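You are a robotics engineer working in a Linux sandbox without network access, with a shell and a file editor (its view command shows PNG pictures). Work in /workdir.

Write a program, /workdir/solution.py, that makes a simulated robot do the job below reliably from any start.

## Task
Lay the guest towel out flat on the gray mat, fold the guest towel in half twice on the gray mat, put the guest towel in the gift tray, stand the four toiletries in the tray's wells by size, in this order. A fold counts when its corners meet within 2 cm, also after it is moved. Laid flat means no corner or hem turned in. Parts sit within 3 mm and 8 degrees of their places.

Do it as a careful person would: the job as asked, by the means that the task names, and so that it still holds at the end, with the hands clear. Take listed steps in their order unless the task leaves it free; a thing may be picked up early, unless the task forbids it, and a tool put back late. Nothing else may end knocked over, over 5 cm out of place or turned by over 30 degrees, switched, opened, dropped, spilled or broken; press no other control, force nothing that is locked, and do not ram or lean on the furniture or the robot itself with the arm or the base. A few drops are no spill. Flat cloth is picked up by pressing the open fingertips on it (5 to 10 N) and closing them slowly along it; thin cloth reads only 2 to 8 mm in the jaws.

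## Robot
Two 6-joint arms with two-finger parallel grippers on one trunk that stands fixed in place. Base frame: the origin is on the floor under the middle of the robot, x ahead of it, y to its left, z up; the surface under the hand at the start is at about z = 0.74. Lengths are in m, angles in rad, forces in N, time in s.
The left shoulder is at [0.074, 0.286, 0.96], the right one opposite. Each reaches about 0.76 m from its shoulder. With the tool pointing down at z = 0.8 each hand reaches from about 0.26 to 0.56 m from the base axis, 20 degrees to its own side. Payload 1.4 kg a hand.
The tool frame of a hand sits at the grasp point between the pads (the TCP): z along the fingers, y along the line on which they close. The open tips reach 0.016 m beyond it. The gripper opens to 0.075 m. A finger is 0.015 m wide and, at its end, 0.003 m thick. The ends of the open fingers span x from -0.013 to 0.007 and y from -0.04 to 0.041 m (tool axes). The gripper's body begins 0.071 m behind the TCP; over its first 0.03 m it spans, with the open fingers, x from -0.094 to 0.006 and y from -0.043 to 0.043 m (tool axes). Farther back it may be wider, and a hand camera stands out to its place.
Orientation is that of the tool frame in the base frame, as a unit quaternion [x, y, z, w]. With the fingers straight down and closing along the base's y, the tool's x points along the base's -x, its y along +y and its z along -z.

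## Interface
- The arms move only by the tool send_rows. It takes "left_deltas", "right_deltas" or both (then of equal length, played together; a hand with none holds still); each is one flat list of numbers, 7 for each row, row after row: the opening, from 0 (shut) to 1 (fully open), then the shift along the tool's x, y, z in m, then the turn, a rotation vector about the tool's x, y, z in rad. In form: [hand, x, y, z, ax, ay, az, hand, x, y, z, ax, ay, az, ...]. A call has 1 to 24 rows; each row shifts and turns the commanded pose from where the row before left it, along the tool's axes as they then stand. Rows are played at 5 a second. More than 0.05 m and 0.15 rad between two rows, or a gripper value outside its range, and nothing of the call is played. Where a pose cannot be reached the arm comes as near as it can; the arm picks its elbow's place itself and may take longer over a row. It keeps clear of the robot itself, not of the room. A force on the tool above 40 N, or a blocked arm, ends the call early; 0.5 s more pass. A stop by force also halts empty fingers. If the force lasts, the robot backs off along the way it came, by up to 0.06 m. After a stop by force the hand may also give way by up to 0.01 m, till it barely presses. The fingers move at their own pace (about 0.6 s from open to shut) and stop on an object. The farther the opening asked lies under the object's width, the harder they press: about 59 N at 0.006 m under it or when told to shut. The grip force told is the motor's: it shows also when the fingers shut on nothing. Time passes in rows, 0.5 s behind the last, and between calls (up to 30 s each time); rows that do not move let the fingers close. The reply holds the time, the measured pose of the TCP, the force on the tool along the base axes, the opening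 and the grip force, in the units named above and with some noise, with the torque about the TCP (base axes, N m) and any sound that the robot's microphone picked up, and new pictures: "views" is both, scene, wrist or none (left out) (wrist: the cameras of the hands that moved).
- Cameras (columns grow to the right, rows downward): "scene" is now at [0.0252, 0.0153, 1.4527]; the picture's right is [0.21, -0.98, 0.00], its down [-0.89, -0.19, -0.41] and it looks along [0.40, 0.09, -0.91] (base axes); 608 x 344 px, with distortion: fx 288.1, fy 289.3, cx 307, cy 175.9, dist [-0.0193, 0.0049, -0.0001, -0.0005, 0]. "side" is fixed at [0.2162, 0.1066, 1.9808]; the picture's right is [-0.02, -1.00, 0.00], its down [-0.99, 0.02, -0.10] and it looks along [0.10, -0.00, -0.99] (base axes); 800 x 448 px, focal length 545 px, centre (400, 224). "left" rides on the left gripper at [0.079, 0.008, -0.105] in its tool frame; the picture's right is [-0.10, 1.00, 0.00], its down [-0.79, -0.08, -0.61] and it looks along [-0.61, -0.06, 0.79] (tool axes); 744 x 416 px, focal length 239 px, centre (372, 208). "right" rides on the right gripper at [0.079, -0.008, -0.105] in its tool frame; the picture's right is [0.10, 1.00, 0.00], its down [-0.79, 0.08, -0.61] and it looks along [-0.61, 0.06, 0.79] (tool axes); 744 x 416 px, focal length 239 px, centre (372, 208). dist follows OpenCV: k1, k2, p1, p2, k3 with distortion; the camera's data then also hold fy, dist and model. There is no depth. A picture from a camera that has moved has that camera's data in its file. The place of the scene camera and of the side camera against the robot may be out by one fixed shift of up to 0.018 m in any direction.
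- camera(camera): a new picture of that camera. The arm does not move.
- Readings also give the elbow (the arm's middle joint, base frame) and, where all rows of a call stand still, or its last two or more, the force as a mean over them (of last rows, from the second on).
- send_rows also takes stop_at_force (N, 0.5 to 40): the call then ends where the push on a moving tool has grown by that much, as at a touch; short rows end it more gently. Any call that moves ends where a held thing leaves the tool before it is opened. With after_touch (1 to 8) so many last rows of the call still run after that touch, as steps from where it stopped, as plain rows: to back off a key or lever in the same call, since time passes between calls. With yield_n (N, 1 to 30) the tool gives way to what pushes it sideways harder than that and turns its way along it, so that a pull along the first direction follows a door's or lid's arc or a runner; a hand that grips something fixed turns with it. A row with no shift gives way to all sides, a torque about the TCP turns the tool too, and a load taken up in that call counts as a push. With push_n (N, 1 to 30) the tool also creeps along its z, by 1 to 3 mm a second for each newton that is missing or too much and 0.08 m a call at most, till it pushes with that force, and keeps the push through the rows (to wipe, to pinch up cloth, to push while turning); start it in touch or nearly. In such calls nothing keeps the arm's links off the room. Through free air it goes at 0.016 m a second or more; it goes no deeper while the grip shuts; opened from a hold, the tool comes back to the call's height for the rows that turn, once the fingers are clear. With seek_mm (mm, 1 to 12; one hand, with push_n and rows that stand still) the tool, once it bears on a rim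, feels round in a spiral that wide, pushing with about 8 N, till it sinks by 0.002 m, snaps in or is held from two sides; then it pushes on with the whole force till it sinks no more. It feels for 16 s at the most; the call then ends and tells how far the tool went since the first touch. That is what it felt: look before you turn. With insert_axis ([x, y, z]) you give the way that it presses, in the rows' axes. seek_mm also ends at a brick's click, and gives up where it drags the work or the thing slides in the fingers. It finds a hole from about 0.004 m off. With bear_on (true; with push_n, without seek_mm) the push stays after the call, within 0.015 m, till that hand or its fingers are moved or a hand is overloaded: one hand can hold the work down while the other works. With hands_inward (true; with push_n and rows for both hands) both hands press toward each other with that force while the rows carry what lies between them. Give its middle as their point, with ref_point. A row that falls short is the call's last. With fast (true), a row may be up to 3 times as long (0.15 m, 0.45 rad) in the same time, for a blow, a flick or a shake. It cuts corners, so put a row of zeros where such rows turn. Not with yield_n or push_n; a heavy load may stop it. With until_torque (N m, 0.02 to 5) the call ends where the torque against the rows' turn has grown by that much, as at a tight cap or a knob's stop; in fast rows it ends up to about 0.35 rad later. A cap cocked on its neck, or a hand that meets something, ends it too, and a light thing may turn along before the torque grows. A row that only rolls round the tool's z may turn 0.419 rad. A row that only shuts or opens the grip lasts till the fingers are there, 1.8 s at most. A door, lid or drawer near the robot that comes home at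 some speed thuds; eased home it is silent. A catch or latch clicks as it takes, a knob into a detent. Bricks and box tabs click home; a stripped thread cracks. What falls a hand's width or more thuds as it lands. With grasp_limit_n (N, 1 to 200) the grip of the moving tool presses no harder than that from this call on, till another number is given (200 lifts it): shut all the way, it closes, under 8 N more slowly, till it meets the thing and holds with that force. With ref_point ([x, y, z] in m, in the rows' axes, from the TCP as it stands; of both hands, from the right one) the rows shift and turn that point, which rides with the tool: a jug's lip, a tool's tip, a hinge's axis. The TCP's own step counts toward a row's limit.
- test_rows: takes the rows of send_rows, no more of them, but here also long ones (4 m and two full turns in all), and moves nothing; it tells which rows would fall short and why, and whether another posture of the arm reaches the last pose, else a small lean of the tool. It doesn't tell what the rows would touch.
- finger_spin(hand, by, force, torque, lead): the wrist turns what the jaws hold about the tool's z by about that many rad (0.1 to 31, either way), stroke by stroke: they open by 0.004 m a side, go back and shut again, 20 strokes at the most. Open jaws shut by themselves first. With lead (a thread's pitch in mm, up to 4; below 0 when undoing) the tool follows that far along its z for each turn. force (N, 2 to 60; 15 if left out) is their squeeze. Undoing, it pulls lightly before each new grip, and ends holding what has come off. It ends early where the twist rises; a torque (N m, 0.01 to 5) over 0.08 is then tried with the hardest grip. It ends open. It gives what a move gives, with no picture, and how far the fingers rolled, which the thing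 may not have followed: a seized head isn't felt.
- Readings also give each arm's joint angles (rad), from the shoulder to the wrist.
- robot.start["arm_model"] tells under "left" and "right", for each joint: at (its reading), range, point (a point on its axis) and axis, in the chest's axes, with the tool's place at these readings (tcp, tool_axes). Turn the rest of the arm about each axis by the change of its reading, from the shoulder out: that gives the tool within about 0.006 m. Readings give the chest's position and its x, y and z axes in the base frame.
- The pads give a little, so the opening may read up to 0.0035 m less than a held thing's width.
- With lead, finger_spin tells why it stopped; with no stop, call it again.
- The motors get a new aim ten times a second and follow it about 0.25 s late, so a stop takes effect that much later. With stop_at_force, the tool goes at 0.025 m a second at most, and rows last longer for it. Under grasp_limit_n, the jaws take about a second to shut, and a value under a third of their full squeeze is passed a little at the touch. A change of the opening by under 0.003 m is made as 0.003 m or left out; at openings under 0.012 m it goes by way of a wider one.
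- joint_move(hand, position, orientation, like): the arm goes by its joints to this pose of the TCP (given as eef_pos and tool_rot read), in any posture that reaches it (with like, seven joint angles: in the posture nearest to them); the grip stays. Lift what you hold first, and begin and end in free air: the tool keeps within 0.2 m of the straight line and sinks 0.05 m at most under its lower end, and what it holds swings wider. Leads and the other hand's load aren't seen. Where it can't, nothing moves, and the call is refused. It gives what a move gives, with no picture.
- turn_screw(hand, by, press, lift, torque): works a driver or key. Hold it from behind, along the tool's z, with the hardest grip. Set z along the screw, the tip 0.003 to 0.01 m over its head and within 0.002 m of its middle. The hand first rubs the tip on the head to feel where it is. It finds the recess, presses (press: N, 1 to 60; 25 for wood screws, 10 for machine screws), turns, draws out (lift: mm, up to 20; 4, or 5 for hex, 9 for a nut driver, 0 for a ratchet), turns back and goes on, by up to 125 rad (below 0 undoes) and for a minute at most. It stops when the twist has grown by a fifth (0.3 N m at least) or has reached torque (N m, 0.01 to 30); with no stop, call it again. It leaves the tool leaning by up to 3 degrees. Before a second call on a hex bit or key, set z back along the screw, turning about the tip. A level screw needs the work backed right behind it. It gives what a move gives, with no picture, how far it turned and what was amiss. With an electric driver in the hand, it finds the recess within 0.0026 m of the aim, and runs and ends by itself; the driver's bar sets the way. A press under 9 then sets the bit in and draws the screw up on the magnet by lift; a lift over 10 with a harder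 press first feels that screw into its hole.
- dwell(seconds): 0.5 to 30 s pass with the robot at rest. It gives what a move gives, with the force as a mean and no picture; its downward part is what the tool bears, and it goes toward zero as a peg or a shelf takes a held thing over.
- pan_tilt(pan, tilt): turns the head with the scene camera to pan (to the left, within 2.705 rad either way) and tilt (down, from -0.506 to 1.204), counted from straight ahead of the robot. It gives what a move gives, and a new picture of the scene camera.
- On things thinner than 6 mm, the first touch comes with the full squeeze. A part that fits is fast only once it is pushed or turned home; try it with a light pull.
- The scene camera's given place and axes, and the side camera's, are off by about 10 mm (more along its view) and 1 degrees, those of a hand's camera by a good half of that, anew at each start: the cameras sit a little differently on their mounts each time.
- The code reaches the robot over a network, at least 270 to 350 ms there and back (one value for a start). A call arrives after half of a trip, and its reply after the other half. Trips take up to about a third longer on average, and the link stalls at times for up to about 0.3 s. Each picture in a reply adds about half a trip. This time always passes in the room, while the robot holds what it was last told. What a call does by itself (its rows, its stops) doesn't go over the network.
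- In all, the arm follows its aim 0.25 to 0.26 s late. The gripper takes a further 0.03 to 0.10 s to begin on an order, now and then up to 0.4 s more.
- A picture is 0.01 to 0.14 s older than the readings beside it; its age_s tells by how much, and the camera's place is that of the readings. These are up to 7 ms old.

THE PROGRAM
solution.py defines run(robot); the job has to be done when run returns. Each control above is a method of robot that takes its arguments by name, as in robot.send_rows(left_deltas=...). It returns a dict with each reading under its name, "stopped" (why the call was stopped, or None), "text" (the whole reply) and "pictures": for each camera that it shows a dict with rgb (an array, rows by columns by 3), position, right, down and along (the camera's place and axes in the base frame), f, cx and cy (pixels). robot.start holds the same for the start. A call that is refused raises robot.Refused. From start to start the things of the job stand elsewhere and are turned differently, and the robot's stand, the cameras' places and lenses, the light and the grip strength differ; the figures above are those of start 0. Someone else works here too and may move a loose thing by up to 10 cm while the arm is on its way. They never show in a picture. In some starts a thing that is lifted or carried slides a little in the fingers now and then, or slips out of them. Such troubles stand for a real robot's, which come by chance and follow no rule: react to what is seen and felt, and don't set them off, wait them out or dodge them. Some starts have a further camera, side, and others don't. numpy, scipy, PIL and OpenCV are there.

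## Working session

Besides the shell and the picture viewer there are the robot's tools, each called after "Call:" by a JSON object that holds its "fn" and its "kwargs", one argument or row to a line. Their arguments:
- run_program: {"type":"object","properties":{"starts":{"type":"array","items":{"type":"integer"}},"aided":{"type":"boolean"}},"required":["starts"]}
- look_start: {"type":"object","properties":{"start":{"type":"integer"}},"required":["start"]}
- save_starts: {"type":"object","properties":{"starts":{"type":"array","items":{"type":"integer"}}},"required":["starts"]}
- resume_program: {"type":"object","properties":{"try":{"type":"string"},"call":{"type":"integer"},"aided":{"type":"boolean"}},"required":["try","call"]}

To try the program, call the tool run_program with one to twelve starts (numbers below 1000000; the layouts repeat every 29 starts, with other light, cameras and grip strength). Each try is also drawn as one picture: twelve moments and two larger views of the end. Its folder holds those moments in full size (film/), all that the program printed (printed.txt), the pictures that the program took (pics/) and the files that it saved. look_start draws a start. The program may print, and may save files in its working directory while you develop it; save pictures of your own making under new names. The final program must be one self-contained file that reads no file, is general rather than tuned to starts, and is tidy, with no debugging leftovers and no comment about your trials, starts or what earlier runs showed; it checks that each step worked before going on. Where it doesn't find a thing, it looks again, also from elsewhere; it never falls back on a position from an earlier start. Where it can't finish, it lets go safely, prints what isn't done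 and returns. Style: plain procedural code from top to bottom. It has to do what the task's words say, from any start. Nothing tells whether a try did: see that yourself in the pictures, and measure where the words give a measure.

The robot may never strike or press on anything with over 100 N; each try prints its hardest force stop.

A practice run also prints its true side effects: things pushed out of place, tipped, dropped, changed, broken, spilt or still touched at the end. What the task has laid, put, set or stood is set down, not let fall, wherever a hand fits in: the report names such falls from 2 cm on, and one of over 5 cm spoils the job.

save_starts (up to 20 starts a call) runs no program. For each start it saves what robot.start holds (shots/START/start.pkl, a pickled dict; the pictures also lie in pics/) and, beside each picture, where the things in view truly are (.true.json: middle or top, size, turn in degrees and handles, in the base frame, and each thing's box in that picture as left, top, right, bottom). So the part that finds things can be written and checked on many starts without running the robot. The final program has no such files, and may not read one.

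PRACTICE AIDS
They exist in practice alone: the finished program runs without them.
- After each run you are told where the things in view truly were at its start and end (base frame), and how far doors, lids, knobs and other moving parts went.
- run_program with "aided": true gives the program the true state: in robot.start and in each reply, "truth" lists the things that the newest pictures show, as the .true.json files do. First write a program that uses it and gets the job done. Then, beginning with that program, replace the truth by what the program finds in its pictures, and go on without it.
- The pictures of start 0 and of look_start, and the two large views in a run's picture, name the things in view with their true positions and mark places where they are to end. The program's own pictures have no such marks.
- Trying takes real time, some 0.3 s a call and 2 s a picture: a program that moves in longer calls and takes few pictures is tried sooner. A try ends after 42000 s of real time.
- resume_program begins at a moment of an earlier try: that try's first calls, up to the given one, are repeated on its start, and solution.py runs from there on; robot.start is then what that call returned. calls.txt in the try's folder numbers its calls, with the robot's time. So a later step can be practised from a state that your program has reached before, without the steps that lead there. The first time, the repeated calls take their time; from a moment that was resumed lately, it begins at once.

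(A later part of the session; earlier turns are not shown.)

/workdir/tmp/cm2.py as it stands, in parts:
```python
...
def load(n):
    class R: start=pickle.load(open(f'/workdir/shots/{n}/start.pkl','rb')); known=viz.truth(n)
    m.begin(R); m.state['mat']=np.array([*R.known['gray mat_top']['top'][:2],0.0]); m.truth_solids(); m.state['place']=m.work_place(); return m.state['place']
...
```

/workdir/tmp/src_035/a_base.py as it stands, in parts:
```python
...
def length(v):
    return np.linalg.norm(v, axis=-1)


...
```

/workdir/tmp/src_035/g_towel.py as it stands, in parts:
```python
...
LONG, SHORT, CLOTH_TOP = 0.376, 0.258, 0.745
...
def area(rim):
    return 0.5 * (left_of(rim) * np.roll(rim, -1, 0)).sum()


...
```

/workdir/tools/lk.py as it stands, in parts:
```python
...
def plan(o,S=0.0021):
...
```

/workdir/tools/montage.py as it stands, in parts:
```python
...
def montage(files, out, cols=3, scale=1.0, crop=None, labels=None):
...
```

```bash
cd /workdir; cat tools/lk.py tools/sub.py tools/rd.py; cat tools/acts.py | head -50; ls runs | tail -15
```

```text
# lk.py OUT first count : plan views of non-initial, non-flat looks with true corners (letters) and tips (circles)
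import sys,pickle,cv2
sys.path.insert(0,'/workdir/tools')
from env import *
g=globals(); load_src('a_base','b_move','c_see','d_survey','e_tray','f_hand','g_towel',g=g)
L=pickle.load(open('/workdir/tmp/looks2.pkl','rb'))
def plan(o,S=0.0021):
    e={x['n']:x for x in trace(o['run'])}; cur={}
    for n in sorted(e):
        if n<=o['n']: cur={**cur,**e[n]['reply']}
    state.clear(); state.update(e[o['n']]['st']); r={**cur,**full_reply(o['run'],e[o['n']])}; state['reply']=r; v=seen('scene',r)
    m=(o['rim'].min(0)+o['rim'].max(0))/2; i,j=np.mgrid[0:200,0:240]; P=np.stack([m[0]+(100-i)*S,m[1]+(120-j)*S],-1)
    px=project(v,at(P,0.748)).astype(np.float32); im=cv2.remap(v['rgb'],px[...,0],px[...,1],cv2.INTER_CUBIC).copy()
    f=lambda p:(int(120-(p[1]-m[1])/S),int(100-(p[0]-m[0])/S))
    for t in tips(o['rim'],o['shown']): cv2.circle(im,f(t['at']),4,(255,255,0),1)
    for k,c in enumerate(o['c']): cv2.circle(im,f(c),2,(255,0,0),-1); cv2.putText(im,'ABCD'[k],f(c),0,0.45,(0,80,0),2)
    return im
if __name__=='__main__':
    sel=[o for o in L if o['prev'] not in('start','FLAT') and o['rim'] is not None and unevenness(o['rim'],o['shown'],np.array([SHORT,LONG])).max()>1 and eval(sys.argv[4] if len(sys.argv)>4 else 'True')]
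    print(len(sel)); sel=sel[int(sys.argv[2]):][:int(sys.argv[3])]
    montage([plan(o) for o in sel],sys.argv[1],7,1.0,labels=['%s %d %s %.2f'%(o['run'][1:3]+o['run'][9:],o['t'],o['prev'],area(o['rim'])/LONG/SHORT) for o in sel])
def sub(f,a,b):
    s=open(f).read(); assert s.count(a)==1,(f,a,s.count(a)); open(f,'w').write(s.replace(a,b))
import re
def repdef(path,name,new):
    s=open(path).read(); m=re.search(r'^def '+name+r'\(.*?(?=^\n\n(?:def |# -)|\Z)',s,re.S|re.M); assert m,name
    open(path,'w').write(s[:m.start()]+new.strip('\n')+'\n'*bool(new.strip())+s[m.end():] if new.strip() else s[:m.start()]+s[m.end():].lstrip('\n'))
# acts.py RUNS: every flattening action with the true corners near its grips, and what came of it
import sys,re,glob,numpy as np,pickle
rows=[]
for r in sys.argv[1].split(','):
  for d in sorted(glob.glob(f'/workdir/runs/{r}_*')):
    cur=None; first=True
    for l in open(d+'/log.txt'):
        if l.startswith('  #'): continue
        m=re.match(r'\[(\d+)\] (\w+)(.*)',l)
        if not m: continue
        t,k,rest=int(m[1]),m[2],m[3]
        if k=='look' and 'TOWEL' in rest:
            c=np.array(eval(re.search(r'(\[\[.*?\]\])',rest)[1])); op=float(re.search(r'open (\S+)',rest)[1])
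            if cur and cur['kind']: cur.update(after=op,c2=c,dt=t-cur['t']); rows.append(cur)
            cur=dict(run=d[-4:],r=r,t=t,c=c,op=op,kind='',spots={},w={},first=first,prev=rows[-1]['kind'] if cur and cur['kind'] else '-',flat=False,span=None)
        elif k=='FLAT':
            first=False; cur=None
            if rows: rows[-1]['flat']=True
        elif cur is None: continue
        elif k=='drift' and 'None' not in rest: cur['spots'][rest.split()[0][0]]=np.array(re.findall(r'\[(.*?)\]',rest)[2].split(),float)
        elif k=='closed': cur['w'][rest.split()[0][0]]=1000*float(re.search(r'\] ([\d.]+)',rest)[1])
        elif k=='anchor': cur['kind']='swing'
        elif k=='stretch': cur['span']=rest.split()[0]
        elif k=='spread': cur['kind']='spread'
        elif k=='MISS': cur['kind']='MISS'
        elif k=='slide': cur['kind']=cur['kind'] or 'slide'
        elif k=='STATE': cur=None
def near(o,h):
    d=np.linalg.norm(o['c'][:,:2]-o['spots'][h],axis=1)
    return ''.join('ABCD'[i] for i in np.argsort(d) if d[i]<0.055) or '-'
for o in rows: o['at']={h:near(o,h) for h in o['spots']}
pickle.dump(rows,open('/workdir/tmp/acts.pkl','wb'))
import collections
G=collections.defaultdict(list)
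for o in rows:
    if o['kind']=='swing' and not (o['first'] and o['prev'] in('-','slide')): G['swing %d corners'%len(o['at'].get('l','-').strip('-'))].append(o)
    elif o['kind']=='swing': G['first swing'].append(o)
    elif o['kind']=='spread':
        a,b=o['at'].get('l','-'),o['at'].get('r','-'); s=''.join(sorted(a+b))
        G['spread '+({'BC':'long','AD':'long','AC':'diag','BD':'diag','AB':'short','CD':'short','--':'none'}.get(s) or ('one' if len(s)==2 else 'multi'))+(' near' if np.mean([p[0] for p in o['spots'].values()])<o['c'][:,0].mean() else ' far')].append(o)
    else: G[o['kind']].append(o)
for k in sorted(G):
    v=G[k]; print('%-20s n=%3d dt %3.0f flat %2d  '%(k,len(v),np.mean([o['dt'] for o in v]),sum(o['flat'] for o in v)),' '.join('%d>%d'%(100*o['op'],100*o['after']) for o in sorted(v,key=lambda o:o['op']))[:900])
034_start4104
034_start4138
034_start4172
035_start4178
035_start4210
035_start4241
035_start4271
035_start4301
035_start4332
035_start4364
035_start4396
035_start4427
035_start4459
035_start4489
035_start4521
```

```bash
cd /workdir; python tools/lk.py tmp/lk1.png 0 42 "o['run'] in ('035_start4364','035_start4521')"; for r in 4364 4521; do grep -vE '^  #' runs/035_start$r/log.txt | grep -E 'uneven|pair|anchor|MISS|STATE|slack|LOST|fetch|slide' | cut -c1-130 | awk 'NR<70'; echo; done
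```

```text
29
[14] uneven [12.796 11.088  1.154  3.639  0.   ] 0.31374731980867465 heaped 0 0 0.135
[36] anchor [0.3441 0.177  0.192 ] [-0.0954 -0.3076] 0.0 [0.192 0.    0.   ]
[53] uneven [8.2504 8.0909 0.559  1.4665 0.    ] 0.6539873000164975 heaped 0 0 0.064
[53] pair BC -0.42 0.74 0.2980268444284846 [0.02, 0.02] 1.843136580783306 1.7040796555214948
[53] slack False
[108] uneven [6.4684 4.1934 1.498  0.8337 0.    ] 0.8400338116444078 heaped 1 1 0.018
[108] pair BC -0.7 0.3 0.35627517454911195 [0.045, 0.02] 1.696884421859487 1.3436048599940076
[108] slack False
[163] uneven [0.4532 0.5401 0.6206 0.2499 0.    ] 0.983279729506849 heaped 2 1 0.01
[163] {'limit': 6000, 'end': 950, 'brush': 0.024, 'slack': -0.002, 'glide': 0.003, 'flap1': {'left': 0.036, 'right': 0.037}, 'widt
[208] STATE halved
[211] slide left 0.36 [0.3541 0.501 ] [-0.0386  0.0278] 0.0 [0.6648 0.     0.    ] [0.6648 0.     0.    ]
[233] STATE askew
[236] uneven [8.5531 2.5107 0.9054 0.6234 0.    ] 0.49723734125020275 askew 0 0 0.057
[255] anchor [0.2991 0.1773 0.192 ] [-0.0285 -0.2149] 0.0 [0.192 0.    0.   ]
[279] uneven [8.2485 9.6632 0.7282 2.707  0.    ] 0.4503958436417547 askew 0 0 0.015
[298] anchor [0.2991 0.1773 0.192 ] [-0.07   -0.1617] 0.0 [0.192 0.    0.   ]
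[320] uneven [14.0453  3.1033  1.9861  4.2533  0.    ] 0.4345208642586155 askew 0 0 0.039
[320] pair AC -0.39 0.3 0.4091845549382335 [0.02, 0.02] 1.7150857213326391 1.7033478590915707
[320] slack False
[380] uneven [15.0787  1.3978  2.3282  7.3991  0.    ] 0.41378030677882455 askew 1 1 0.074
[398] anchor [0.2991 0.1773 0.192 ] [-0.0115 -0.2197] 0.0 [0.192 0.    0.   ]
[422] uneven [13.2667  5.2774  0.      6.3445  0.    ] 0.3882566386277298 askew 0 1 0.033
[422] pair AC -0.4 0.3 0.43576599224813345 [0.02, 0.02] 1.0647800730622758 1.0000830666055374
[422] slack False
[480] uneven [14.2094  4.6132  2.8535  2.0874  0.    ] 0.46173511462971295 askew 1 1 0.07
[480] pair DA -0.69 40.84 0.36045526768241326 [0.045, 0.045] 1.6648575614228829 1.5707963267948966
[525] anchor [0.2991 0.1773 0.192 ] [-0.0151 -0.197 ] 0.0 [0.192 0.    0.   ]
[548] uneven [14.6874  3.2585  1.7532  4.1677  0.    ] 0.4804139864753283 askew 0 0 0.061
[548] pair CA -0.4 0.42 0.43947696185352003 [0.02, 0.02] 1.6088731523847 1.707198931195844
[548] slack False
[604] uneven [8.5572 6.4107 0.2181 2.6534 0.    ] 0.4914233877618277 askew 1 1 0.066
[621] anchor [0.2991 0.1773 0.192 ] [-0.0197 -0.185 ] 0.0 [0.192 0.    0.   ]
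[645] uneven [13.257   5.5114  0.6511  2.8484  0.    ] 0.43878855352136814 askew 0 1 0.016
[645] pair CA -0.18 0.3 0.36045526768241326 [0.02, 0.02] 1.5707963267948966 1.0612040619859708
[645] slack False
[701] uneven [12.1277  6.0813  1.8883  2.0531  0.    ] 0.5267812963879304 askew 1 1 0.043
[723] anchor [0.2991 0.1773 0.192 ] [-0.0429 -0.187 ] 0.0 [0.192 0.    0.   ]
[747] uneven [12.6274  6.2056  1.8801  4.2719  0.    ] 0.38506102589478364 askew 0 0 0.025
[747] pair -A -0.15 0.3 0.3791200337623959 [0.02, 0.02] 1.695151321341658 1.5212872682703023
[747] slack False
[847] uneven [14.5202  2.4142  3.4809  8.4947  0.    ] 0.4994433448787628 askew 1 1 0.068
[847] pair AD 0.93 10.36 0.27283694764455957 [0.02, 0.02] 0.9925291597539307 1.8370483759458218
[847] slack False
[900] uneven [12.025   4.3116  1.2491  2.1483  0.    ] 0.42371763153554004 askew 2 1 0.049
[918] anchor [0.2991 0.1773 0.192 ] [-0.0366 -0.2208] 0.0 [0.192 0.    0.   ]
[942] uneven [8.5475 5.7803 1.0844 1.975  0.    ] 0.44744763318490083 askew 0 1 0.033
[942] pair CA -0.3 0.38 0.3980050250939054 [0.02, 0.02] 1.4617775530898647 0.7783560262891361
[942] slack False
[999] uneven [14.6279  4.9303  1.7024  2.4659  0.    ] 0.5859104403760563 askew 1 1 0.063
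[999] {'limit': 6000, 'end': 950, 'brush': 0.024, 'slack': 0.004, 'glide': 0.003, 'flap1': {'left': 0.036, 'right': 0.037}, 'width
[999] STATE anyhow

[14] uneven [11.6598 12.0665  1.2195  3.4582  0.    ] 0.3124072241464819 heaped 0 0 0.114
[36] anchor [0.3444 0.1268 0.1943] [-0.0902 -0.3015] 0.0 [0.1943 0.     0.    ]
[52] uneven [8.2942 8.2811 0.6786 2.3749 0.    ] 0.6459879597559022 heaped 0 0 0.066
[52] pair BC -0.21 0.3 0.2866984478506993 [0.02, 0.02] 1.824118062130645 1.5808969933802184
[52] slack False
[105] uneven [6.4217 4.1692 1.8975 0.9881 0.    ] 0.8334364176150362 heaped 1 1 0.021
[105] pair BC -0.69 0.15 0.35805027579936344 [0.045, 0.02] 1.7016237228689537 1.4288992721907328
[105] slack False
[158] uneven [0.4304 0.3581 0.5262 0.4776 0.    ] 0.9765174006267505 heaped 2 1 0.012
[158] {'limit': 6000, 'end': 950, 'brush': 0.024, 'slack': 0.004, 'glide': 0.003, 'flap1': {'left': 0.036, 'right': 0.037}, 'width
[201] STATE halved
[204] slide left 0.33 [0.3537 0.4484] [-0.0314  0.0675] 0.0 [0.5782 0.     0.    ] [0.5782 0.     0.    ]
[228] {'limit': 6000, 'end': 950, 'brush': 0.024, 'slack': 0.004, 'glide': 0.003, 'flap1': {'left': 0.036, 'right': 0.037}, 'width
[266] STATE folded
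[273] STATE ready
[277] {'limit': 6000, 'end': 950, 'brush': 0.024, 'slack': 0.004, 'glide': 0.003, 'flap1': {'left': 0.036, 'right': 0.037}, 'width
[318] STATE in the tray
[322] slide right 0.57 [ 0.4654 -0.0272] [-0.0177  0.0001] 0.0 [0.6028 0.     0.08  ] [0.6028 0.     0.08  ]
[381] STATE askew
[385] uneven [16.6578 12.6062  0.5349  2.1638  0.    ] 0.2686376381329366 askew 0 0 0.073
[403] anchor [0.2995 0.1421 0.1943] [-0.0747 -0.1   ] 0.0 [0.1943 0.     0.    ]
[427] uneven [12.0716  4.7219  1.0724  1.3056  0.    ] 0.4162543295398249 askew 0 0 0.019
[427] pair -A -0.24 0.05 0.38999487176115566 [0.02, 0.02] 1.8337910584758161 2.042492051764984
[427] slack False
[480] uneven [7.8818 4.1005 1.1476 2.8493 0.    ] 0.47948622793996404 askew 1 1 0.097
[480] pair -- 0.6 11.45 0.3754464009682344 [0.02, 0.02] 1.880499271337353 1.5092627334458533
[480] pair CA 0.88 0.15 0.38103543142337853 [0.045, 0.02] 1.8076450877418164 1.7681918866447774
[480] slack False
[535] uneven [8.3727 3.6917 0.7446 4.4702 0.    ] 0.5586343394359268 askew 2 1 0.057
[554] anchor [0.2995 0.1421 0.1943] [-0.0281 -0.1933] 0.0 [0.1943 0.     0.    ]
[577] uneven [15.2426  2.9838  0.6472  4.01    0.    ] 0.4239444169553002 askew 0 0 0.055
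[577] pair AC -0.4 0.2 0.43316971269930715 [0.02, 0.02] 1.84130971378812 1.3696694409783572
[577] slack False
[638] uneven [14.6026  4.7277  1.9719  3.0551  0.    ] 0.5906935510473521 askew 1 1 0.045
[638] pair DB 0.5 55.45 0.15420765220961002 [0.02, 0.02] 1.677531999444032 1.6648575614228829
[656] anchor [0.2995 0.1421 0.1943] [-0.0401 -0.2111] 0.0 [0.1943 0.     0.    ]
[679] uneven [15.3416  7.3967  1.6798  3.9202  0.    ] 0.5268843806696377 askew 0 0 0.049
[679] pair -A -0.4 0.2 0.4177319714841088 [0.02, 0.02] 1.5762607532793844 1.620305385319491
[679] slack False
[724] MISS
[732] uneven [21.2125 11.3626  1.4323  3.4765  0.    ] 0.36401121556984817 askew 0 1 0.158
[732] pair A- 1.04 17.42 0.2893579098625095 [0.02, 0.02] 1.7249044433603231 1.755846834800553
[732] pair A- 1.04 62.55 0.2893579098625095 [0.02, 0.02] 1.7249044433603231 1.755846834800553
[732] slide left 0.36 [0.4066 0.2164] [0.   0.05] 0.0 [-0.1666  0.      0.    ] [-0.1666  0.      0.    ]
[748] uneven [15.6094 11.6434  0.9977  2.7731  0.    ] 0.3670831271647708 askew 0 1 0.121
[766] anchor [0.2995 0.1421 0.1943] [-0.1308 -0.0512] 0.0 [0.1943 0.     0.    ]
[790] uneven [15.4763 13.3718  1.3624  1.1033  0.    ] 0.26103001814283755 askew 0 1 0.061
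[810] anchor [0.2995 0.1421 0.1943] [-0.0365 -0.1117] 0.0 [0.1943 0.     0.    ]
[834] uneven [10.9272  9.7226  1.2671  3.5974  0.    ] 0.6387720600362751 askew 0 0 0.043
[834] pair DB -0.4 0.0 0.43191202807979345 [0.02, 0.02] 1.8281200417659853 1.965587446494658
[834] slack False
[893] uneven [10.5812  5.451   3.1627  1.5023  0.    ] 0.46701302985319454 askew 1 1 0.082
[893] pair BC -0.53 0.54 0.3408518739863406 [np.float64(0.05714812601365941), 0.02] 0.8505233267318342 1.8925468811915387
[893] slack False
[945] uneven [2.0306 1.7493 0.771  0.8082 0.    ] 0.9270781791192522 askew 2 2 0.038
[945] pair CB -0.68 0.5 0.3243023280829173 [np.float64(0.07369767191708268), 0.02] 1.797595174848783 1.5707963267948966
[945] slack False
[998] uneven [3.875  3.3204 1.8419 1.0216 0.    ] 0.8279935675408134 askew 3 1 0.042
[998] {'limit': 6000, 'end': 950, 'brush': 0.024, 'slack': -0.002, 'glide': 0.003, 'flap1': {'left': 0.036, 'right': 0.037}, 'widt
[998] STATE anyhow
```

View /workdir/tmp/lk1.png

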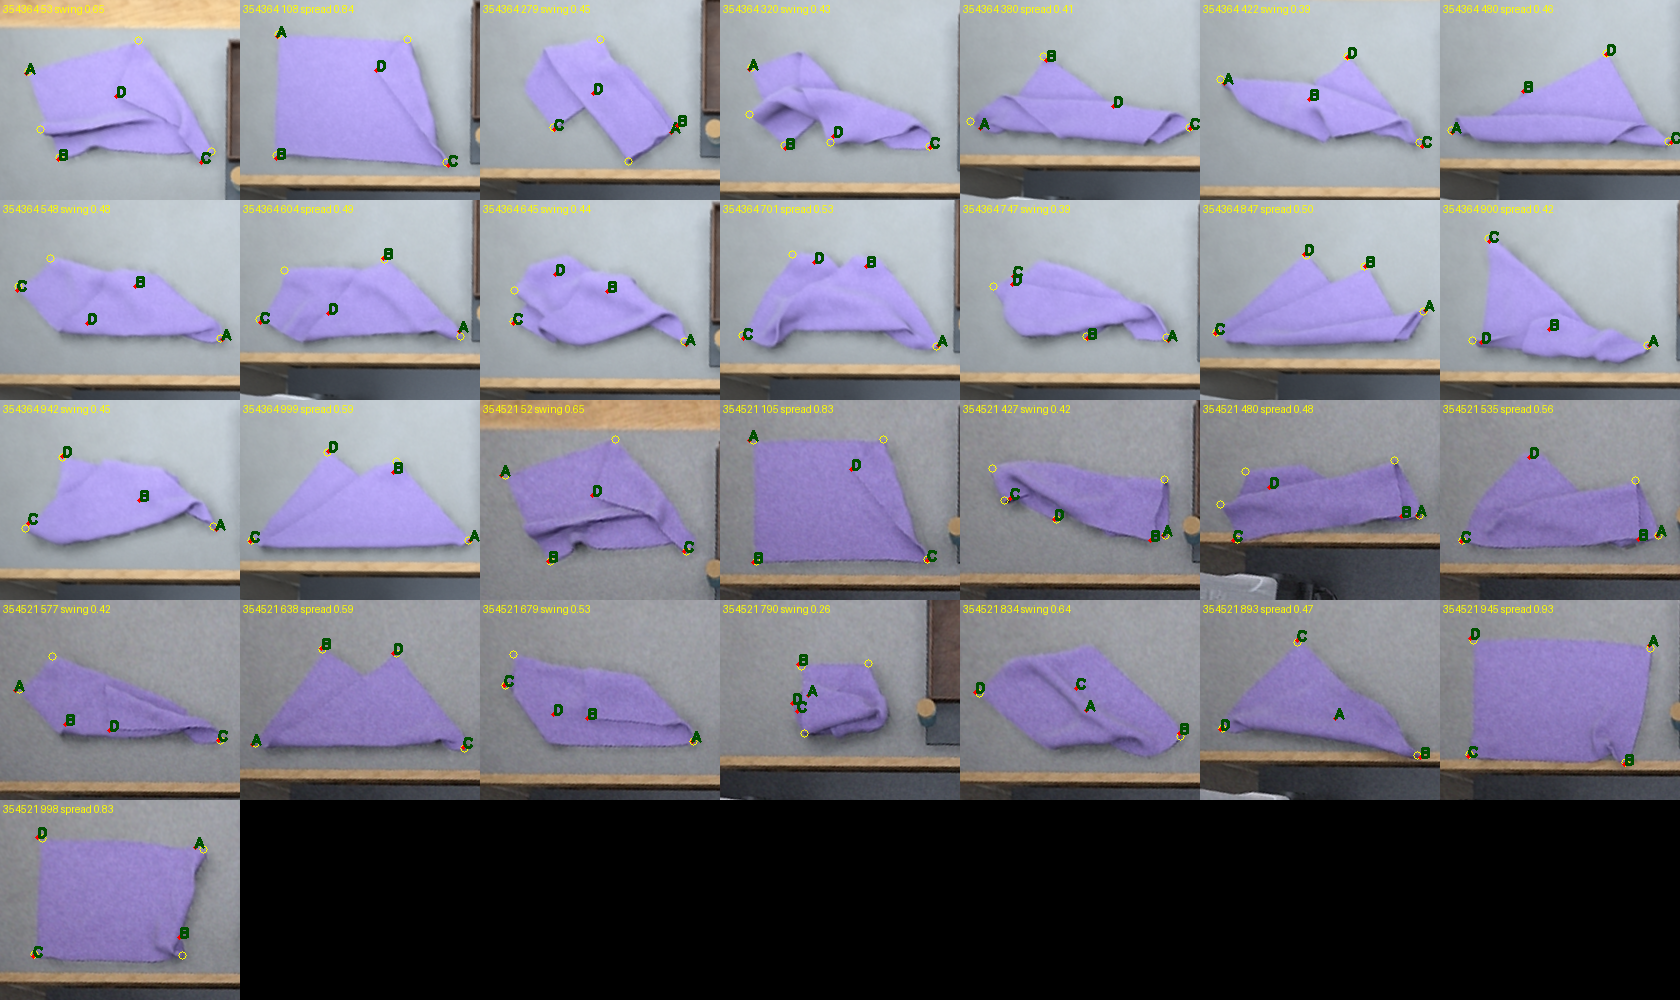

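```bash
cd /workdir; python tools/acts.py 030,031,032,033,034,035 | cut -c1-420; cat tools/looks.py; cat tools/ac2.py | head -40
```

```text
MISS                 n=124 dt  10 flat  0   20>20 20>20 20>20 20>20 20>20 20>20 20>20 20>20 20>20 20>20 20>20 20>20 20>20 20>20 20>20 20>20 20>20 20>20 20>20 20>20 20>20 20>20 20>20 20>20 20>20 20>20 20>20 20>20 20>20 20>20 20>20 20>20 20>20 20>20 20>20 20>20 20>20 20>20 20>20 20>20 20>20 20>20 20>20 20>20 23>23 23>23 23>23 23>23 23>23 23>23 23>23 23>23 23>23 23>23 23>23 23>23 23>23 23>23 23>23 23>23 23>23 23>23 23>2
first swing          n= 59 dt  38 flat  0   30>65 31>61 31>64 31>74 31>62 31>72 31>69 31>76 31>62 31>60 31>62 31>66 31>69 31>64 31>65 31>65 31>71 31>69 31>64 31>63 31>62 31>61 31>73 31>68 31>70 31>65 31>68 31>71 31>63 31>68 31>64 31>63 31>62 31>71 31>62 31>62 31>64 31>63 31>64 31>66 31>59 31>63 31>75 31>61 31>63 31>74 31>65 31>64 31>66 31>63 31>71 31>73 31>65 31>67 31>71 31>63 31>61 31>70 31>67
slide                n= 28 dt  18 flat  0   31>31 31>31 35>39 35>36 41>47 43>44 44>43 45>46 46>46 49>50 50>51 51>50 54>57 61>62 61>62 63>65 64>65 65>64 72>77 75>75 75>75 75>75 75>75 75>75 75>75 77>76 84>83 84>87
spread diag far      n= 22 dt  59 flat  2   36>43 42>44 43>59 44>61 44>48 44>43 44>55 45>75 45>62 47>76 48>61 50>57 50>60 51>62 51>45 51>62 51>52 53>52 55>41 68>86 70>100 74>100
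spread diag near     n= 31 dt  58 flat  1   36>55 39>56 40>46 40>49 40>48 41>49 44>62 44>56 44>52 44>62 45>59 45>46 45>54 46>61 48>65 49>56 52>56 52>56 56>59 56>56 56>64 56>57 57>54 59>59 59>56 60>59 61>54 65>50 66>56 66>100 68>47
spread long far      n= 27 dt  57 flat 15   33>100 43>99 45>100 45>76 45>86 45>100 46>94 47>56 47>51 47>100 47>100 48>100 48>67 51>100 52>94 54>99 55>100 59>99 62>99 63>100 65>100 81>100 84>99 85>100 86>100 88>98 89>86
spread long near     n=173 dt  55 flat 50   43>73 43>42 44>85 44>48 45>100 45>46 47>44 48>49 48>100 49>44 50>79 50>83 51>100 51>100 51>54 53>45 54>48 55>77 55>100 56>92 56>98 56>96 56>56 56>43 56>43 57>100 57>100 57>93 59>56 59>96 59>89 60>76 61>78 61>98 61>82 61>86 61>83 61>75 62>85 62>82 62>87 62>99 62>83 62>78 62>81 62>85 62>44 62>63 63>100 63>68 63>99 63>80 63>100 63>80 63>86 63>88 64>79 64>85 64>93 64>84 64>100 
spread multi far     n= 37 dt  57 flat  5   33>85 34>48 35>61 38>46 39>70 40>35 41>53 43>49 43>49 44>71 44>56 44>44 44>55 45>54 49>51 50>50 50>50 50>52 50>50 50>50 50>99 51>55 52>56 52>51 52>60 53>66 54>99 55>61 55>56 56>69 56>81 56>88 61>100 62>99 64>63 65>99 67>99
spread multi near    n= 32 dt  55 flat  1   33>94 40>65 45>59 45>60 46>95 46>84 49>56 49>52 49>54 49>61 49>56 49>56 50>73 50>64 50>68 51>60 51>62 52>39 52>50 53>50 53>52 53>51 53>50 53>49 54>52 54>54 54>55 54>50 55>77 56>55 56>100 60>54
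spread none far      n=  6 dt  66 flat  0   43>52 45>87 51>50 52>57 54>56 65>84
spread none near     n=  8 dt  54 flat  0   45>72 50>56 51>50 52>51 59>61 61>61 62>62 70>70
spread one far       n= 31 dt  58 flat  3   36>69 42>52 43>75 44>44 46>65 47>67 47>47 48>55 50>96 52>63 53>50 53>50 55>67 56>59 56>55 59>65 60>87 61>54 62>62 63>60 64>72 65>100 65>100 70>99 70>88 73>87 77>98 79>82 83>86 86>77 96>99
spread one near      n= 87 dt  55 flat 33   43>64 43>45 45>56 47>87 48>74 49>68 50>50 52>57 52>52 52>83 54>84 55>75 55>56 56>100 56>56 56>82 56>52 59>70 60>63 60>99 62>95 63>64 68>69 69>73 69>70 70>74 73>71 73>70 74>81 75>69 76>87 76>84 77>96 78>74 78>80 79>87 79>76 80>100 80>99 81>82 81>99 81>86 82>100 82>93 82>99 83>98 83>99 83>100 84>85 84>86 84>99 84>100 84>97 84>100 85>86 85>99 85>100 85>89 85>100 85>96 86>98 86
swing 0 corners      n= 50 dt  41 flat  0   19>49 23>30 26>34 26>31 27>34 27>43 27>26 27>19 28>45 28>43 28>41 28>36 28>25 30>54 31>54 31>53 32>51 32>34 33>49 34>44 35>28 36>43 36>43 36>48 36>38 36>28 37>45 37>40 37>38 38>39 38>36 38>49 38>40 39>42 39>53 39>41 41>39 41>41 42>47 43>81 43>55 43>37 44>56 49>47 49>73 50>48 50>59 50>51 53>41 61>49
swing 1 corners      n=103 dt  42 flat  0   27>28 28>46 28>45 31>51 33>40 34>45 34>53 35>31 36>45 36>52 37>33 38>44 39>40 39>60 39>45 39>45 39>41 39>40 40>44 40>36 40>38 41>45 41>54 41>47 42>48 42>43 42>44 43>52 43>40 44>37 44>50 44>41 44>49 44>48 44>44 45>50 45>44 45>46 46>50 46>44 47>48 48>51 49>31 49>55 49>38 49>43 49>51 50>60 50>45 50>37 50>65 51>45 51>39 51>46 52>45 53>56 53>55 53>59 54>53 54>47 54>44 54>41 55>5
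swing 2 corners      n= 47 dt  43 flat  0   28>45 28>65 34>45 35>51 36>42 37>45 38>41 38>41 39>44 39>34 40>56 40>44 40>50 41>47 41>40 41>43 41>33 43>57 48>55 48>50 49>53 50>45 50>48 51>54 51>41 51>47 51>48 51>41 51>43 51>42 51>45 51>46 51>40 51>46 52>39 52>44 52>52 52>39 52>43 52>44 52>44 52>45 52>52 53>52 53>51 55>43 56>45
swing 3 corners      n= 15 dt  44 flat  0   24>52 25>44 26>60 27>45 27>49 27>28 27>56 27>43 28>56 28>48 28>47 28>39 30>49 34>50 38>66
swing 4 corners      n= 20 dt  43 flat  0   25>49 26>49 26>27 26>35 26>32 26>53 26>53 26>33 26>36 26>49 26>28 26>50 26>44 27>28 27>33 27>35 27>51 27>39 27>38 28>49
# looks.py RUNS : dataset of flattening looks (rim, shown, true corners, place, what came before) -> tmp/looks2.pkl
import sys,re,glob,pickle,os
sys.path.insert(0,'/workdir/tools')
from env import *
g=globals(); load_src('a_base','b_move','c_see','d_survey','e_tray','f_hand','g_towel',g=g)
F='/workdir/tmp/looks2.pkl'
out=pickle.load(open(F,'rb')) if os.path.exists(F) else []
have={o['run'] for o in out}
for d in sorted(sum((glob.glob(f'/workdir/runs/{r}_*') for r in sys.argv[1:]),[])):
    run=os.path.basename(d)
    if run in have: continue
    tr={e['n']:e for e in trace(run)}; last=None; prev='start'; corner=None; full={}; cur={}; again=False
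    for n in sorted(tr):
        cur={**cur,**tr[n]['reply']}; full[n]=cur
    for l in open(d+'/log.txt'):
        if l.startswith('  #'):
            if '_scene.png' in l: last=int(l.split()[0][1:])
            continue
        m=re.match(r'\[(\d+)\] (\w+)(.*)',l)
        if not m: continue
        if m[2]=='anchor': prev='swing'; corner=np.array(re.findall(r'\[(.*?)\]',m[3])[0].split(),float)[:2]
        if m[2]=='spread': prev='spread'; corner=None
        if m[2] in('MISS','FLAT'): prev=m[2]; corner=None; again|=m[2]=='FLAT'
        if m[2]=='look' and 'TOWEL' in l and prev in('swing','spread'):
            e=tr[last]; state.clear(); state.update(e['st']); r={**full[last],**full_reply(run,e)}; state['reply']=r
            v=seen('scene',r); rim,shown=outline(v,state['mat'][:2],0.6,0.002)
            c=np.array(eval(re.search(r'TOWEL (\[\[.*?\]\])',l)[1]))
            out.append(dict(run=run,t=int(m[1]),rim=rim,shown=shown,c=c,corner=corner,prev=prev,again=again,file=r['pictures']['scene']['file'],st={k:e['st'][k] for k in('error','mat','solids','head')},n=last)); prev='none'
pickle.dump(out,open(F,'wb')); print(len(out))
# ac2.py KIND out.png: before/after plan views of flattening actions (tmp/acts.pkl, tmp/looks2.pkl)
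import sys; sys.path.insert(0,'/workdir/tools')
from lk import *
A=pickle.load(open('/workdir/tmp/acts.pkl','rb')); ims,labs=[],[]; by={(o['run'][-4:],o['t']):o for o in L}
for a in A:
    s=''.join(sorted(a['at'].get('l','-')+a['at'].get('r','-')))
    if a['kind']=='spread' and eval(sys.argv[1]):
        o,p=by.get((a['run'],a['t'])),by.get((a['run'],a['t']+a['dt']))
        if o and p:
            ims+=[plan(o),plan(p)]; labs+=['%s %d l%s r%s %.2f'%(a['run'],a['t'],a['at']['l'],a['at']['r'],a['op']),'-> %.2f stage %s'%(a['after'],a['span'])]
k=int(sys.argv[3]) if len(sys.argv)>3 else 0
print(len(ims)//2); montage(ims[k*2:k*2+48],sys.argv[2],8,1.0,labels=labs[k*2:k*2+48])
```

```bash
cd /workdir; cat > tools/dg2.py <<'E'
# dg2.py out first : looks after a spread that left a diagonal stretched, with the action that followed
import sys; sys.path.insert(0,'/workdir/tools')
from lk import *
A={(a['run'],a['t']):a for a in pickle.load(open('/workdir/tmp/acts.pkl','rb'))}
sel=[o for o in L if o['prev']=='spread' and o['rim'] is not None and int(o['run'][:3])>=30 and length(o['c'][:2,:2]-o['c'][2:,:2]).max()>0.39 and area(o['rim'])/LONG/SHORT<0.7]
print(len(sel)); sel=sel[int(sys.argv[2]):][:42]
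def lab(o):
    a=A.get((o['run'][-4:],o['t']))
    return '%s %d '%(o['run'][9:],o['t'])+('-' if a is None else '%s %s>%.2f'%(a['kind'],'/'.join(a['at'].values()),a['after']))
montage([plan(o) for o in sel],sys.argv[1],7,1.0,labels=[lab(o) for o in sel])
E
python tools/dg2.py tmp/lk1.png 0;python tools/dg2.py tmp/lk2.png 42
```

```text
108
108
```

View /workdir/tmp/lk1.png

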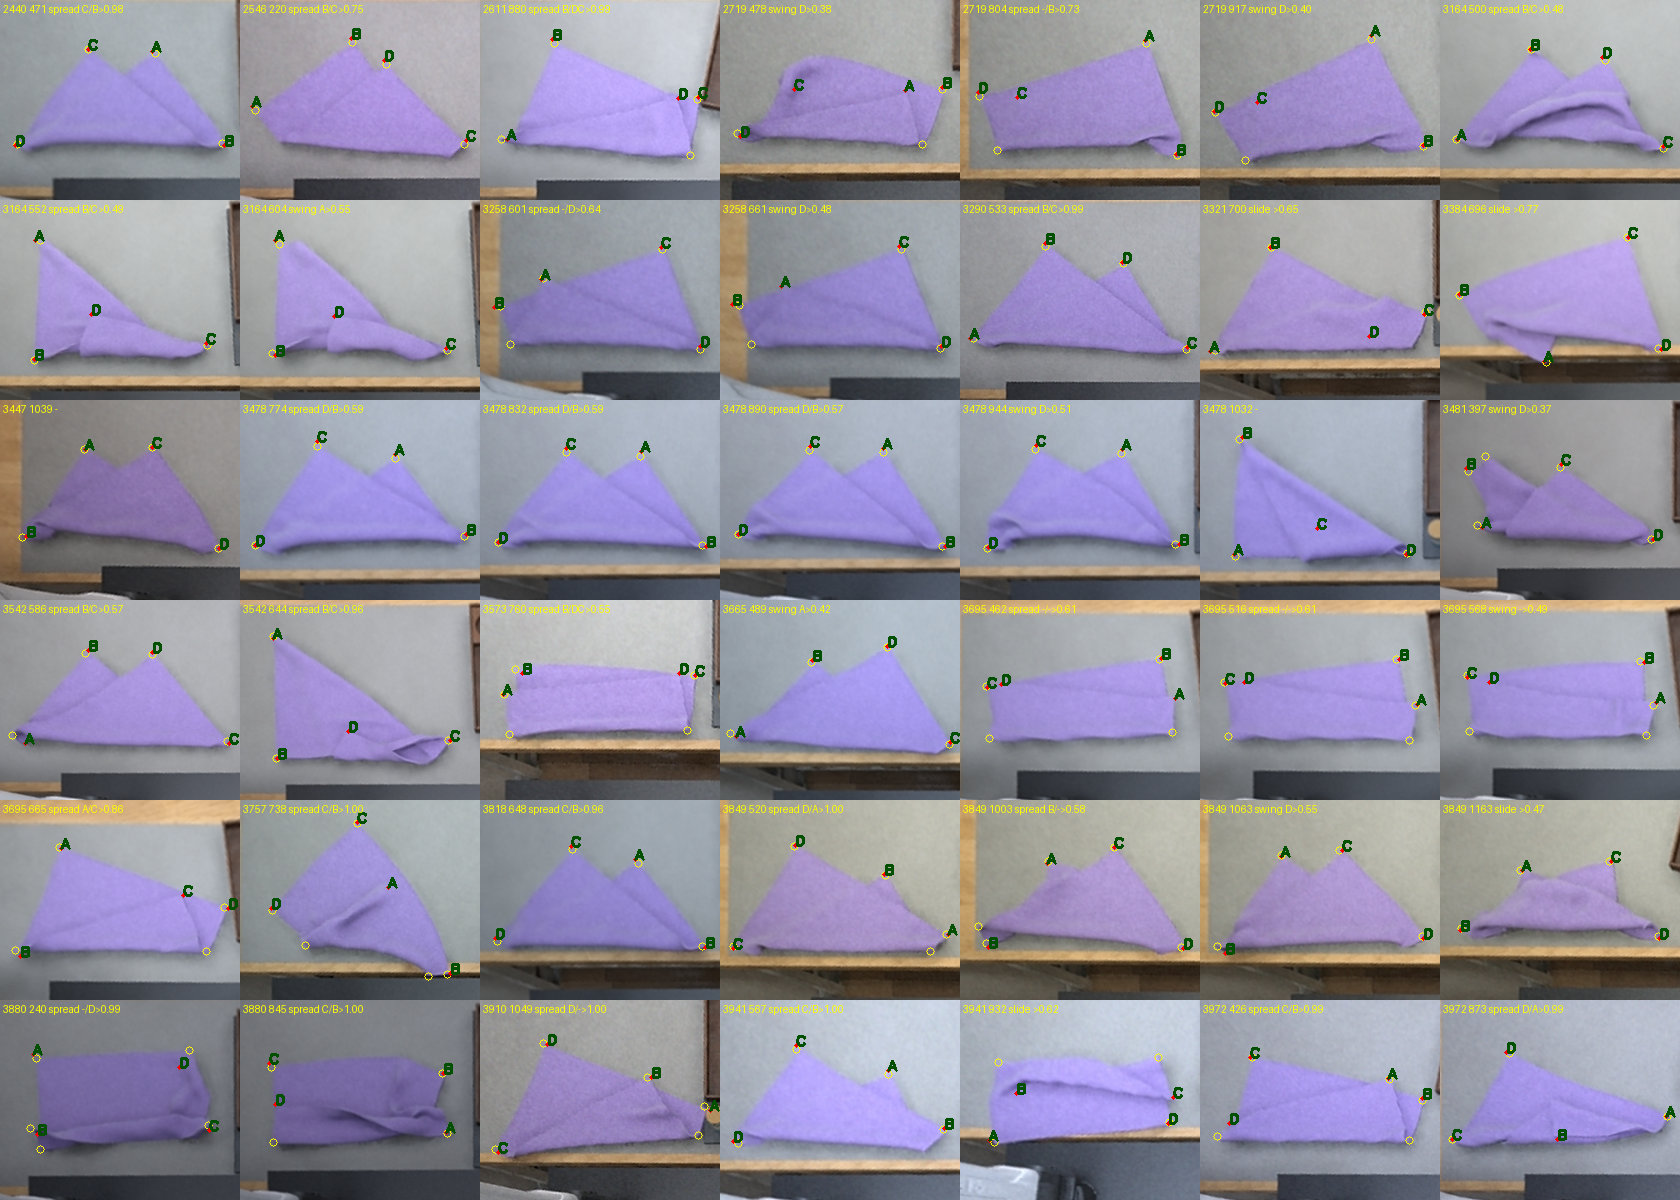

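View /workdir/tmp/lk2.png

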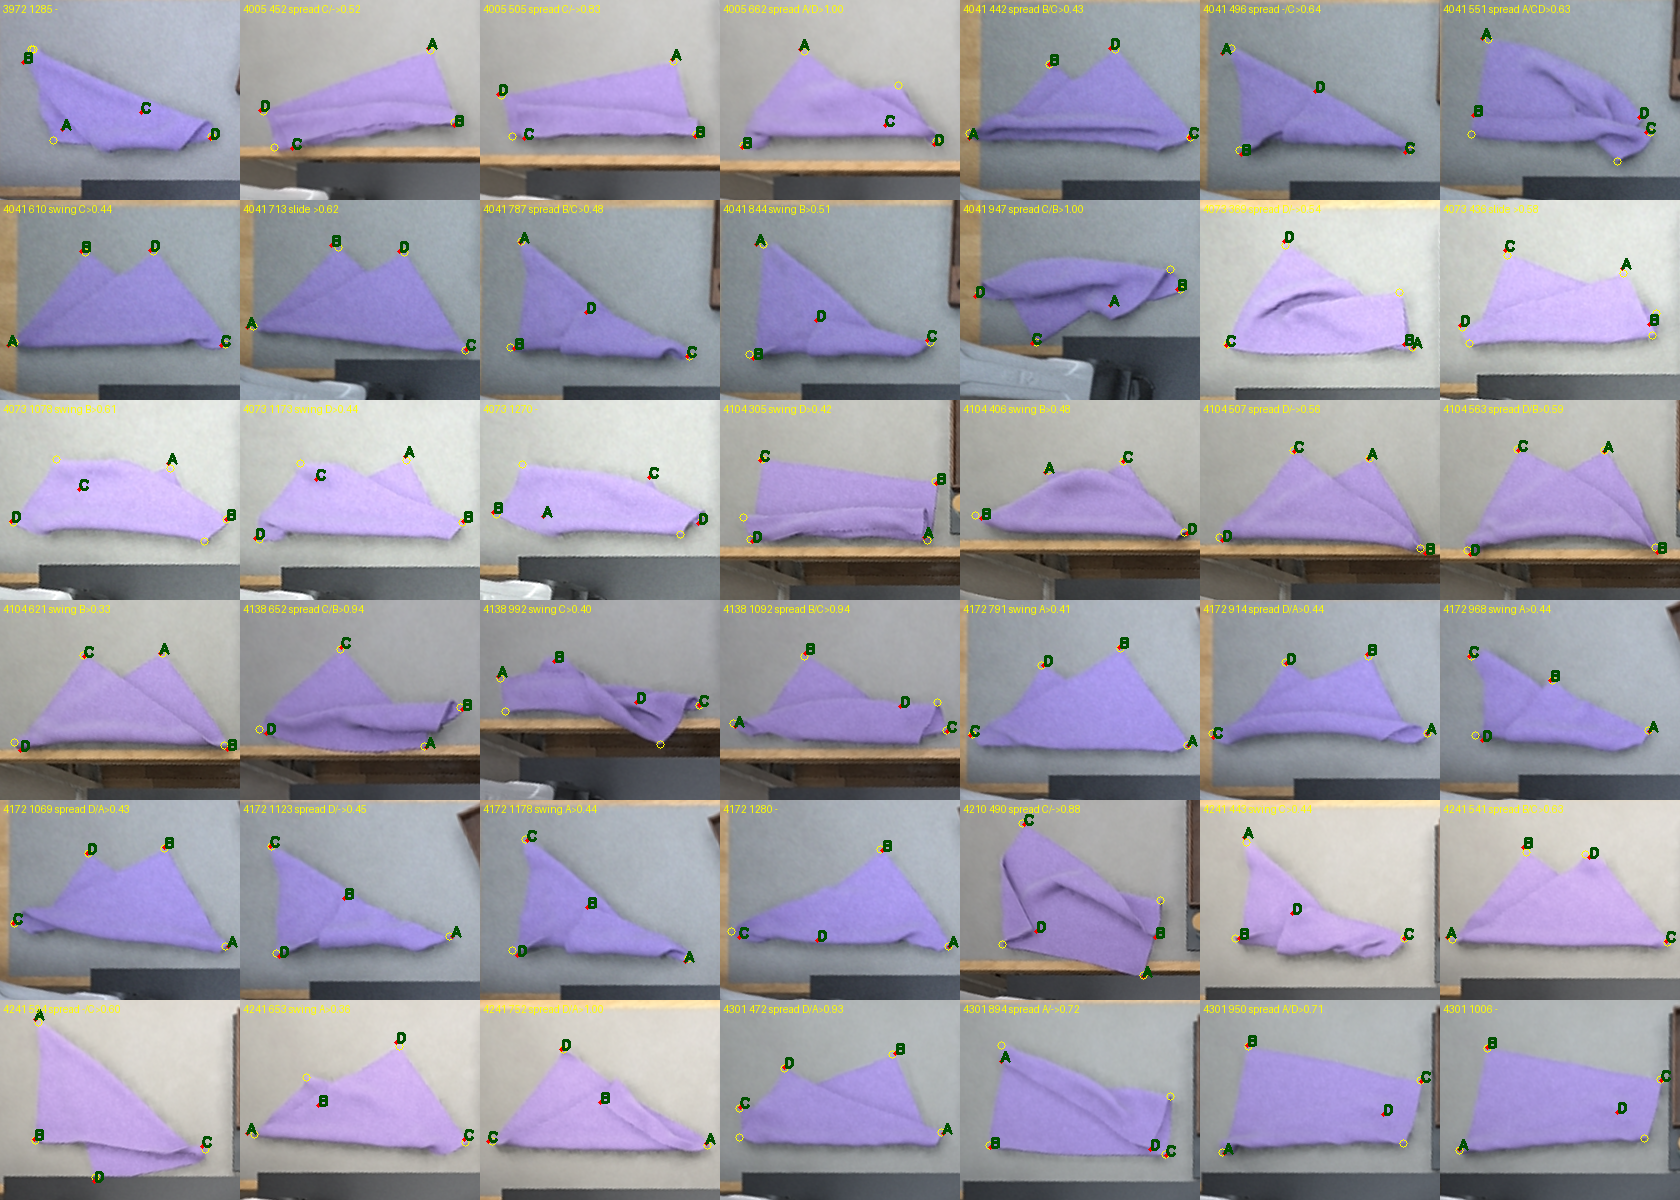

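```bash
cd /workdir; sed -n 1,110p src/c_see.py; cat tools/env.py
```

```text
# ---------------------------------------------------------------- cameras

LIGHT, WARM, TRAY = range(3)
FINGER = np.array([[0.007, 0, 0.016], [-0.007, 0, 0.016], [0.007, 0.003, 0.016], [-0.007, 0.003, 0.016],
                   [0.003, 0.009, -0.007], [0.014, 0, -0.066], [0.01, 0.024, -0.066],
                   [-0.06, 0, -0.058], [-0.05, 0.024, -0.066]])
NEAR_TIP = np.array([0.007, 0.0, 0.015])


def picture(name, reply=None):
    """A picture with its camera's data, as the robot tells them."""
    reply = reply or state["reply"]
    shown = reply["pictures"][name]
    view = dict(name=name, rgb=shown["rgb"], dist=shown.get("dist"),
                f=np.array([shown["f"], shown.get("fy", shown["f"])]), c=np.array([shown["cx"], shown["cy"]]) - 0.5)
    p, R = np.array(shown["position"], float), np.column_stack([shown["right"], shown["down"], shown["along"]])
    if name in HANDS:
        tool_p, tool_R = view["reading"] = reading(name, reply)
        view.update(lines=joint_lines(name, tool_p, tool_R), jaw=reply[name + "_grip_width"])
        p, R = tool_R.T @ (p - tool_p), tool_R.T @ R
    view["told"] = p, R
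    return placed(view)


def placed(view, error=None):
    """The picture with its camera put where it really is."""
    name, (p, R) = view["name"], view["told"]
    if name not in HANDS:
        error = state["head"] if error is None else error
        return {**view, "p": p + error[3:], "R": turn(error[:3]) @ R}
    error = state["error"][name] if error is None else error
    tool_p, tool_R = true_pose(name, *view["reading"], error, view["lines"])
    askew = turn(error[10:])
    p = NEAR_TIP + askew @ (p + state["mount"][name] - NEAR_TIP)
    return {**view, "p": tool_p + tool_R @ p, "R": tool_R @ askew @ R, "tool": (tool_p, tool_R)}


def nudged(view, change):
    """The picture with its camera, and its hand, turned about the camera and shifted."""
    askew = turn(change[:3])
    moved = {**view, "p": view["p"] + change[3:], "R": askew @ view["R"]}
    if "tool" in view:
        moved["tool"] = moved["p"] + askew @ (view["tool"][0] - view["p"]), askew @ view["tool"][1]
    return moved


def look(name):
    """A new picture, with its colours worked out."""
    state["reply"] = {**state["reply"], **state["robot"].camera(camera=name)}
    return seen(name)


def seen(name, reply=None):
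    return with_colours(picture(name, reply))


def distort(view, xy):
    if view["dist"] is None:
        return xy
    k1, k2, p1, p2, k3 = view["dist"]
    x, y = xy[..., 0], xy[..., 1]
    r = np.minimum(x * x + y * y, 4.0)
    gain = 1 + r * (k1 + r * (k2 + r * k3))
    return np.stack([x * gain + 2 * p1 * x * y + p2 * (r + 2 * x * x),
                     y * gain + 2 * p2 * x * y + p1 * (r + 2 * y * y)], -1)


def project(view, points):
    local = (np.asarray(points) - view["p"]) @ view["R"]
    return distort(view, local[..., :2] / np.maximum(local[..., 2:], 1e-3)) * view["f"] + view["c"]


def rays(view, pixels):
    shown = (np.asarray(pixels, float) - view["c"]) / view["f"]
    xy = shown
    for _ in range(4):
        xy = xy + shown - distort(view, xy)
    return np.concatenate([xy, np.ones_like(xy[..., :1])], -1) @ view["R"].T


def on_level(view, pixels, z):
    d = rays(view, pixels)
    return view["p"] + d * (z - view["p"][2]) / np.minimum(d[..., 2:], -1e-3)


def sample(image, pixels, outside=0.0):
    """The image's values at these pixels (any leading shape)."""
    return ndimage.map_coordinates(image, [pixels[..., 1], pixels[..., 0]], output=np.float32, order=1, cval=outside)


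def covered(view, points):
    """The pixels that the hull of these points covers."""
    mask = np.zeros(view["rgb"].shape[:2], np.uint8)
    pixels = np.round(np.clip(project(view, points), -5000, 5000)).astype(np.int32)
    cv2.fillConvexPoly(mask, cv2.convexHull(pixels.reshape(-1, 2)), 1)
    return mask > 0


def grown(mask, pixels):
    disc = cv2.getStructuringElement(cv2.MORPH_ELLIPSE, (2 * abs(pixels) + 1,) * 2)
    return (cv2.dilate if pixels > 0 else cv2.erode)(mask.astype(np.uint8), disc) > 0


def finger_points(jaw, side):
    return (FINGER + [0, jaw / 2, 0]) * [1, side, 1]


def ramp(value, low, high):
    return np.clip((value - low) / (high - low), 0, 1)
import sys,os,glob,pickle,json,numpy as np
sys.path.insert(0,'/workdir/tools')
from PIL import Image
from montage import montage
import viz
def load_src(*names,g=None):
    for n in names: exec(compile(open(f'/workdir/src/{n}.py').read(),n,'exec'),g)
def trace(run):
    out=[]
    with open(f'/workdir/runs/{run}/trace.pkl','rb') as f:
        while True:
            try: out.append(pickle.load(f))
            except EOFError: break
    return out
def full_reply(run,e):
    r=dict(e['reply']); r['pictures']={c:dict(p) for c,p in r['pictures'].items()}
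    for c in list(r['pictures']):
        f=[x for x in e['files'] if x.endswith(f'_{c}.png')]
        if f: r['pictures'][c]['rgb']=np.array(Image.open(f'/workdir/runs/{run}/pics/{f[-1]}').convert('RGB')); r['pictures'][c]['file']=f[-1]
        else: del r['pictures'][c]
    return r
def things(reply):
    t=reply.get('truth') or []
    return {th['name']+('_top' if 'top' in th else ''):th for th in (t if isinstance(t,list) else t['things'])}
np.set_printoptions(precision=4,suppress=True,linewidth=200)
def draw_edges(g,view,rows,window=3,im=None):
    import cv2
    im=view['rgb'].copy() if im is None else im
    px,n,off,w,inv=g['find_edges'](view,rows,window)
    for p,o,ww,i in zip(px,off,w,inv):
        if i>0: cv2.circle(im,tuple(p.round().astype(int)),1,(0,255,0) if ww>0.3 and abs(o)<1.5 else (255,255,0) if ww>0.3 else (255,0,0),-1)
    return im
```

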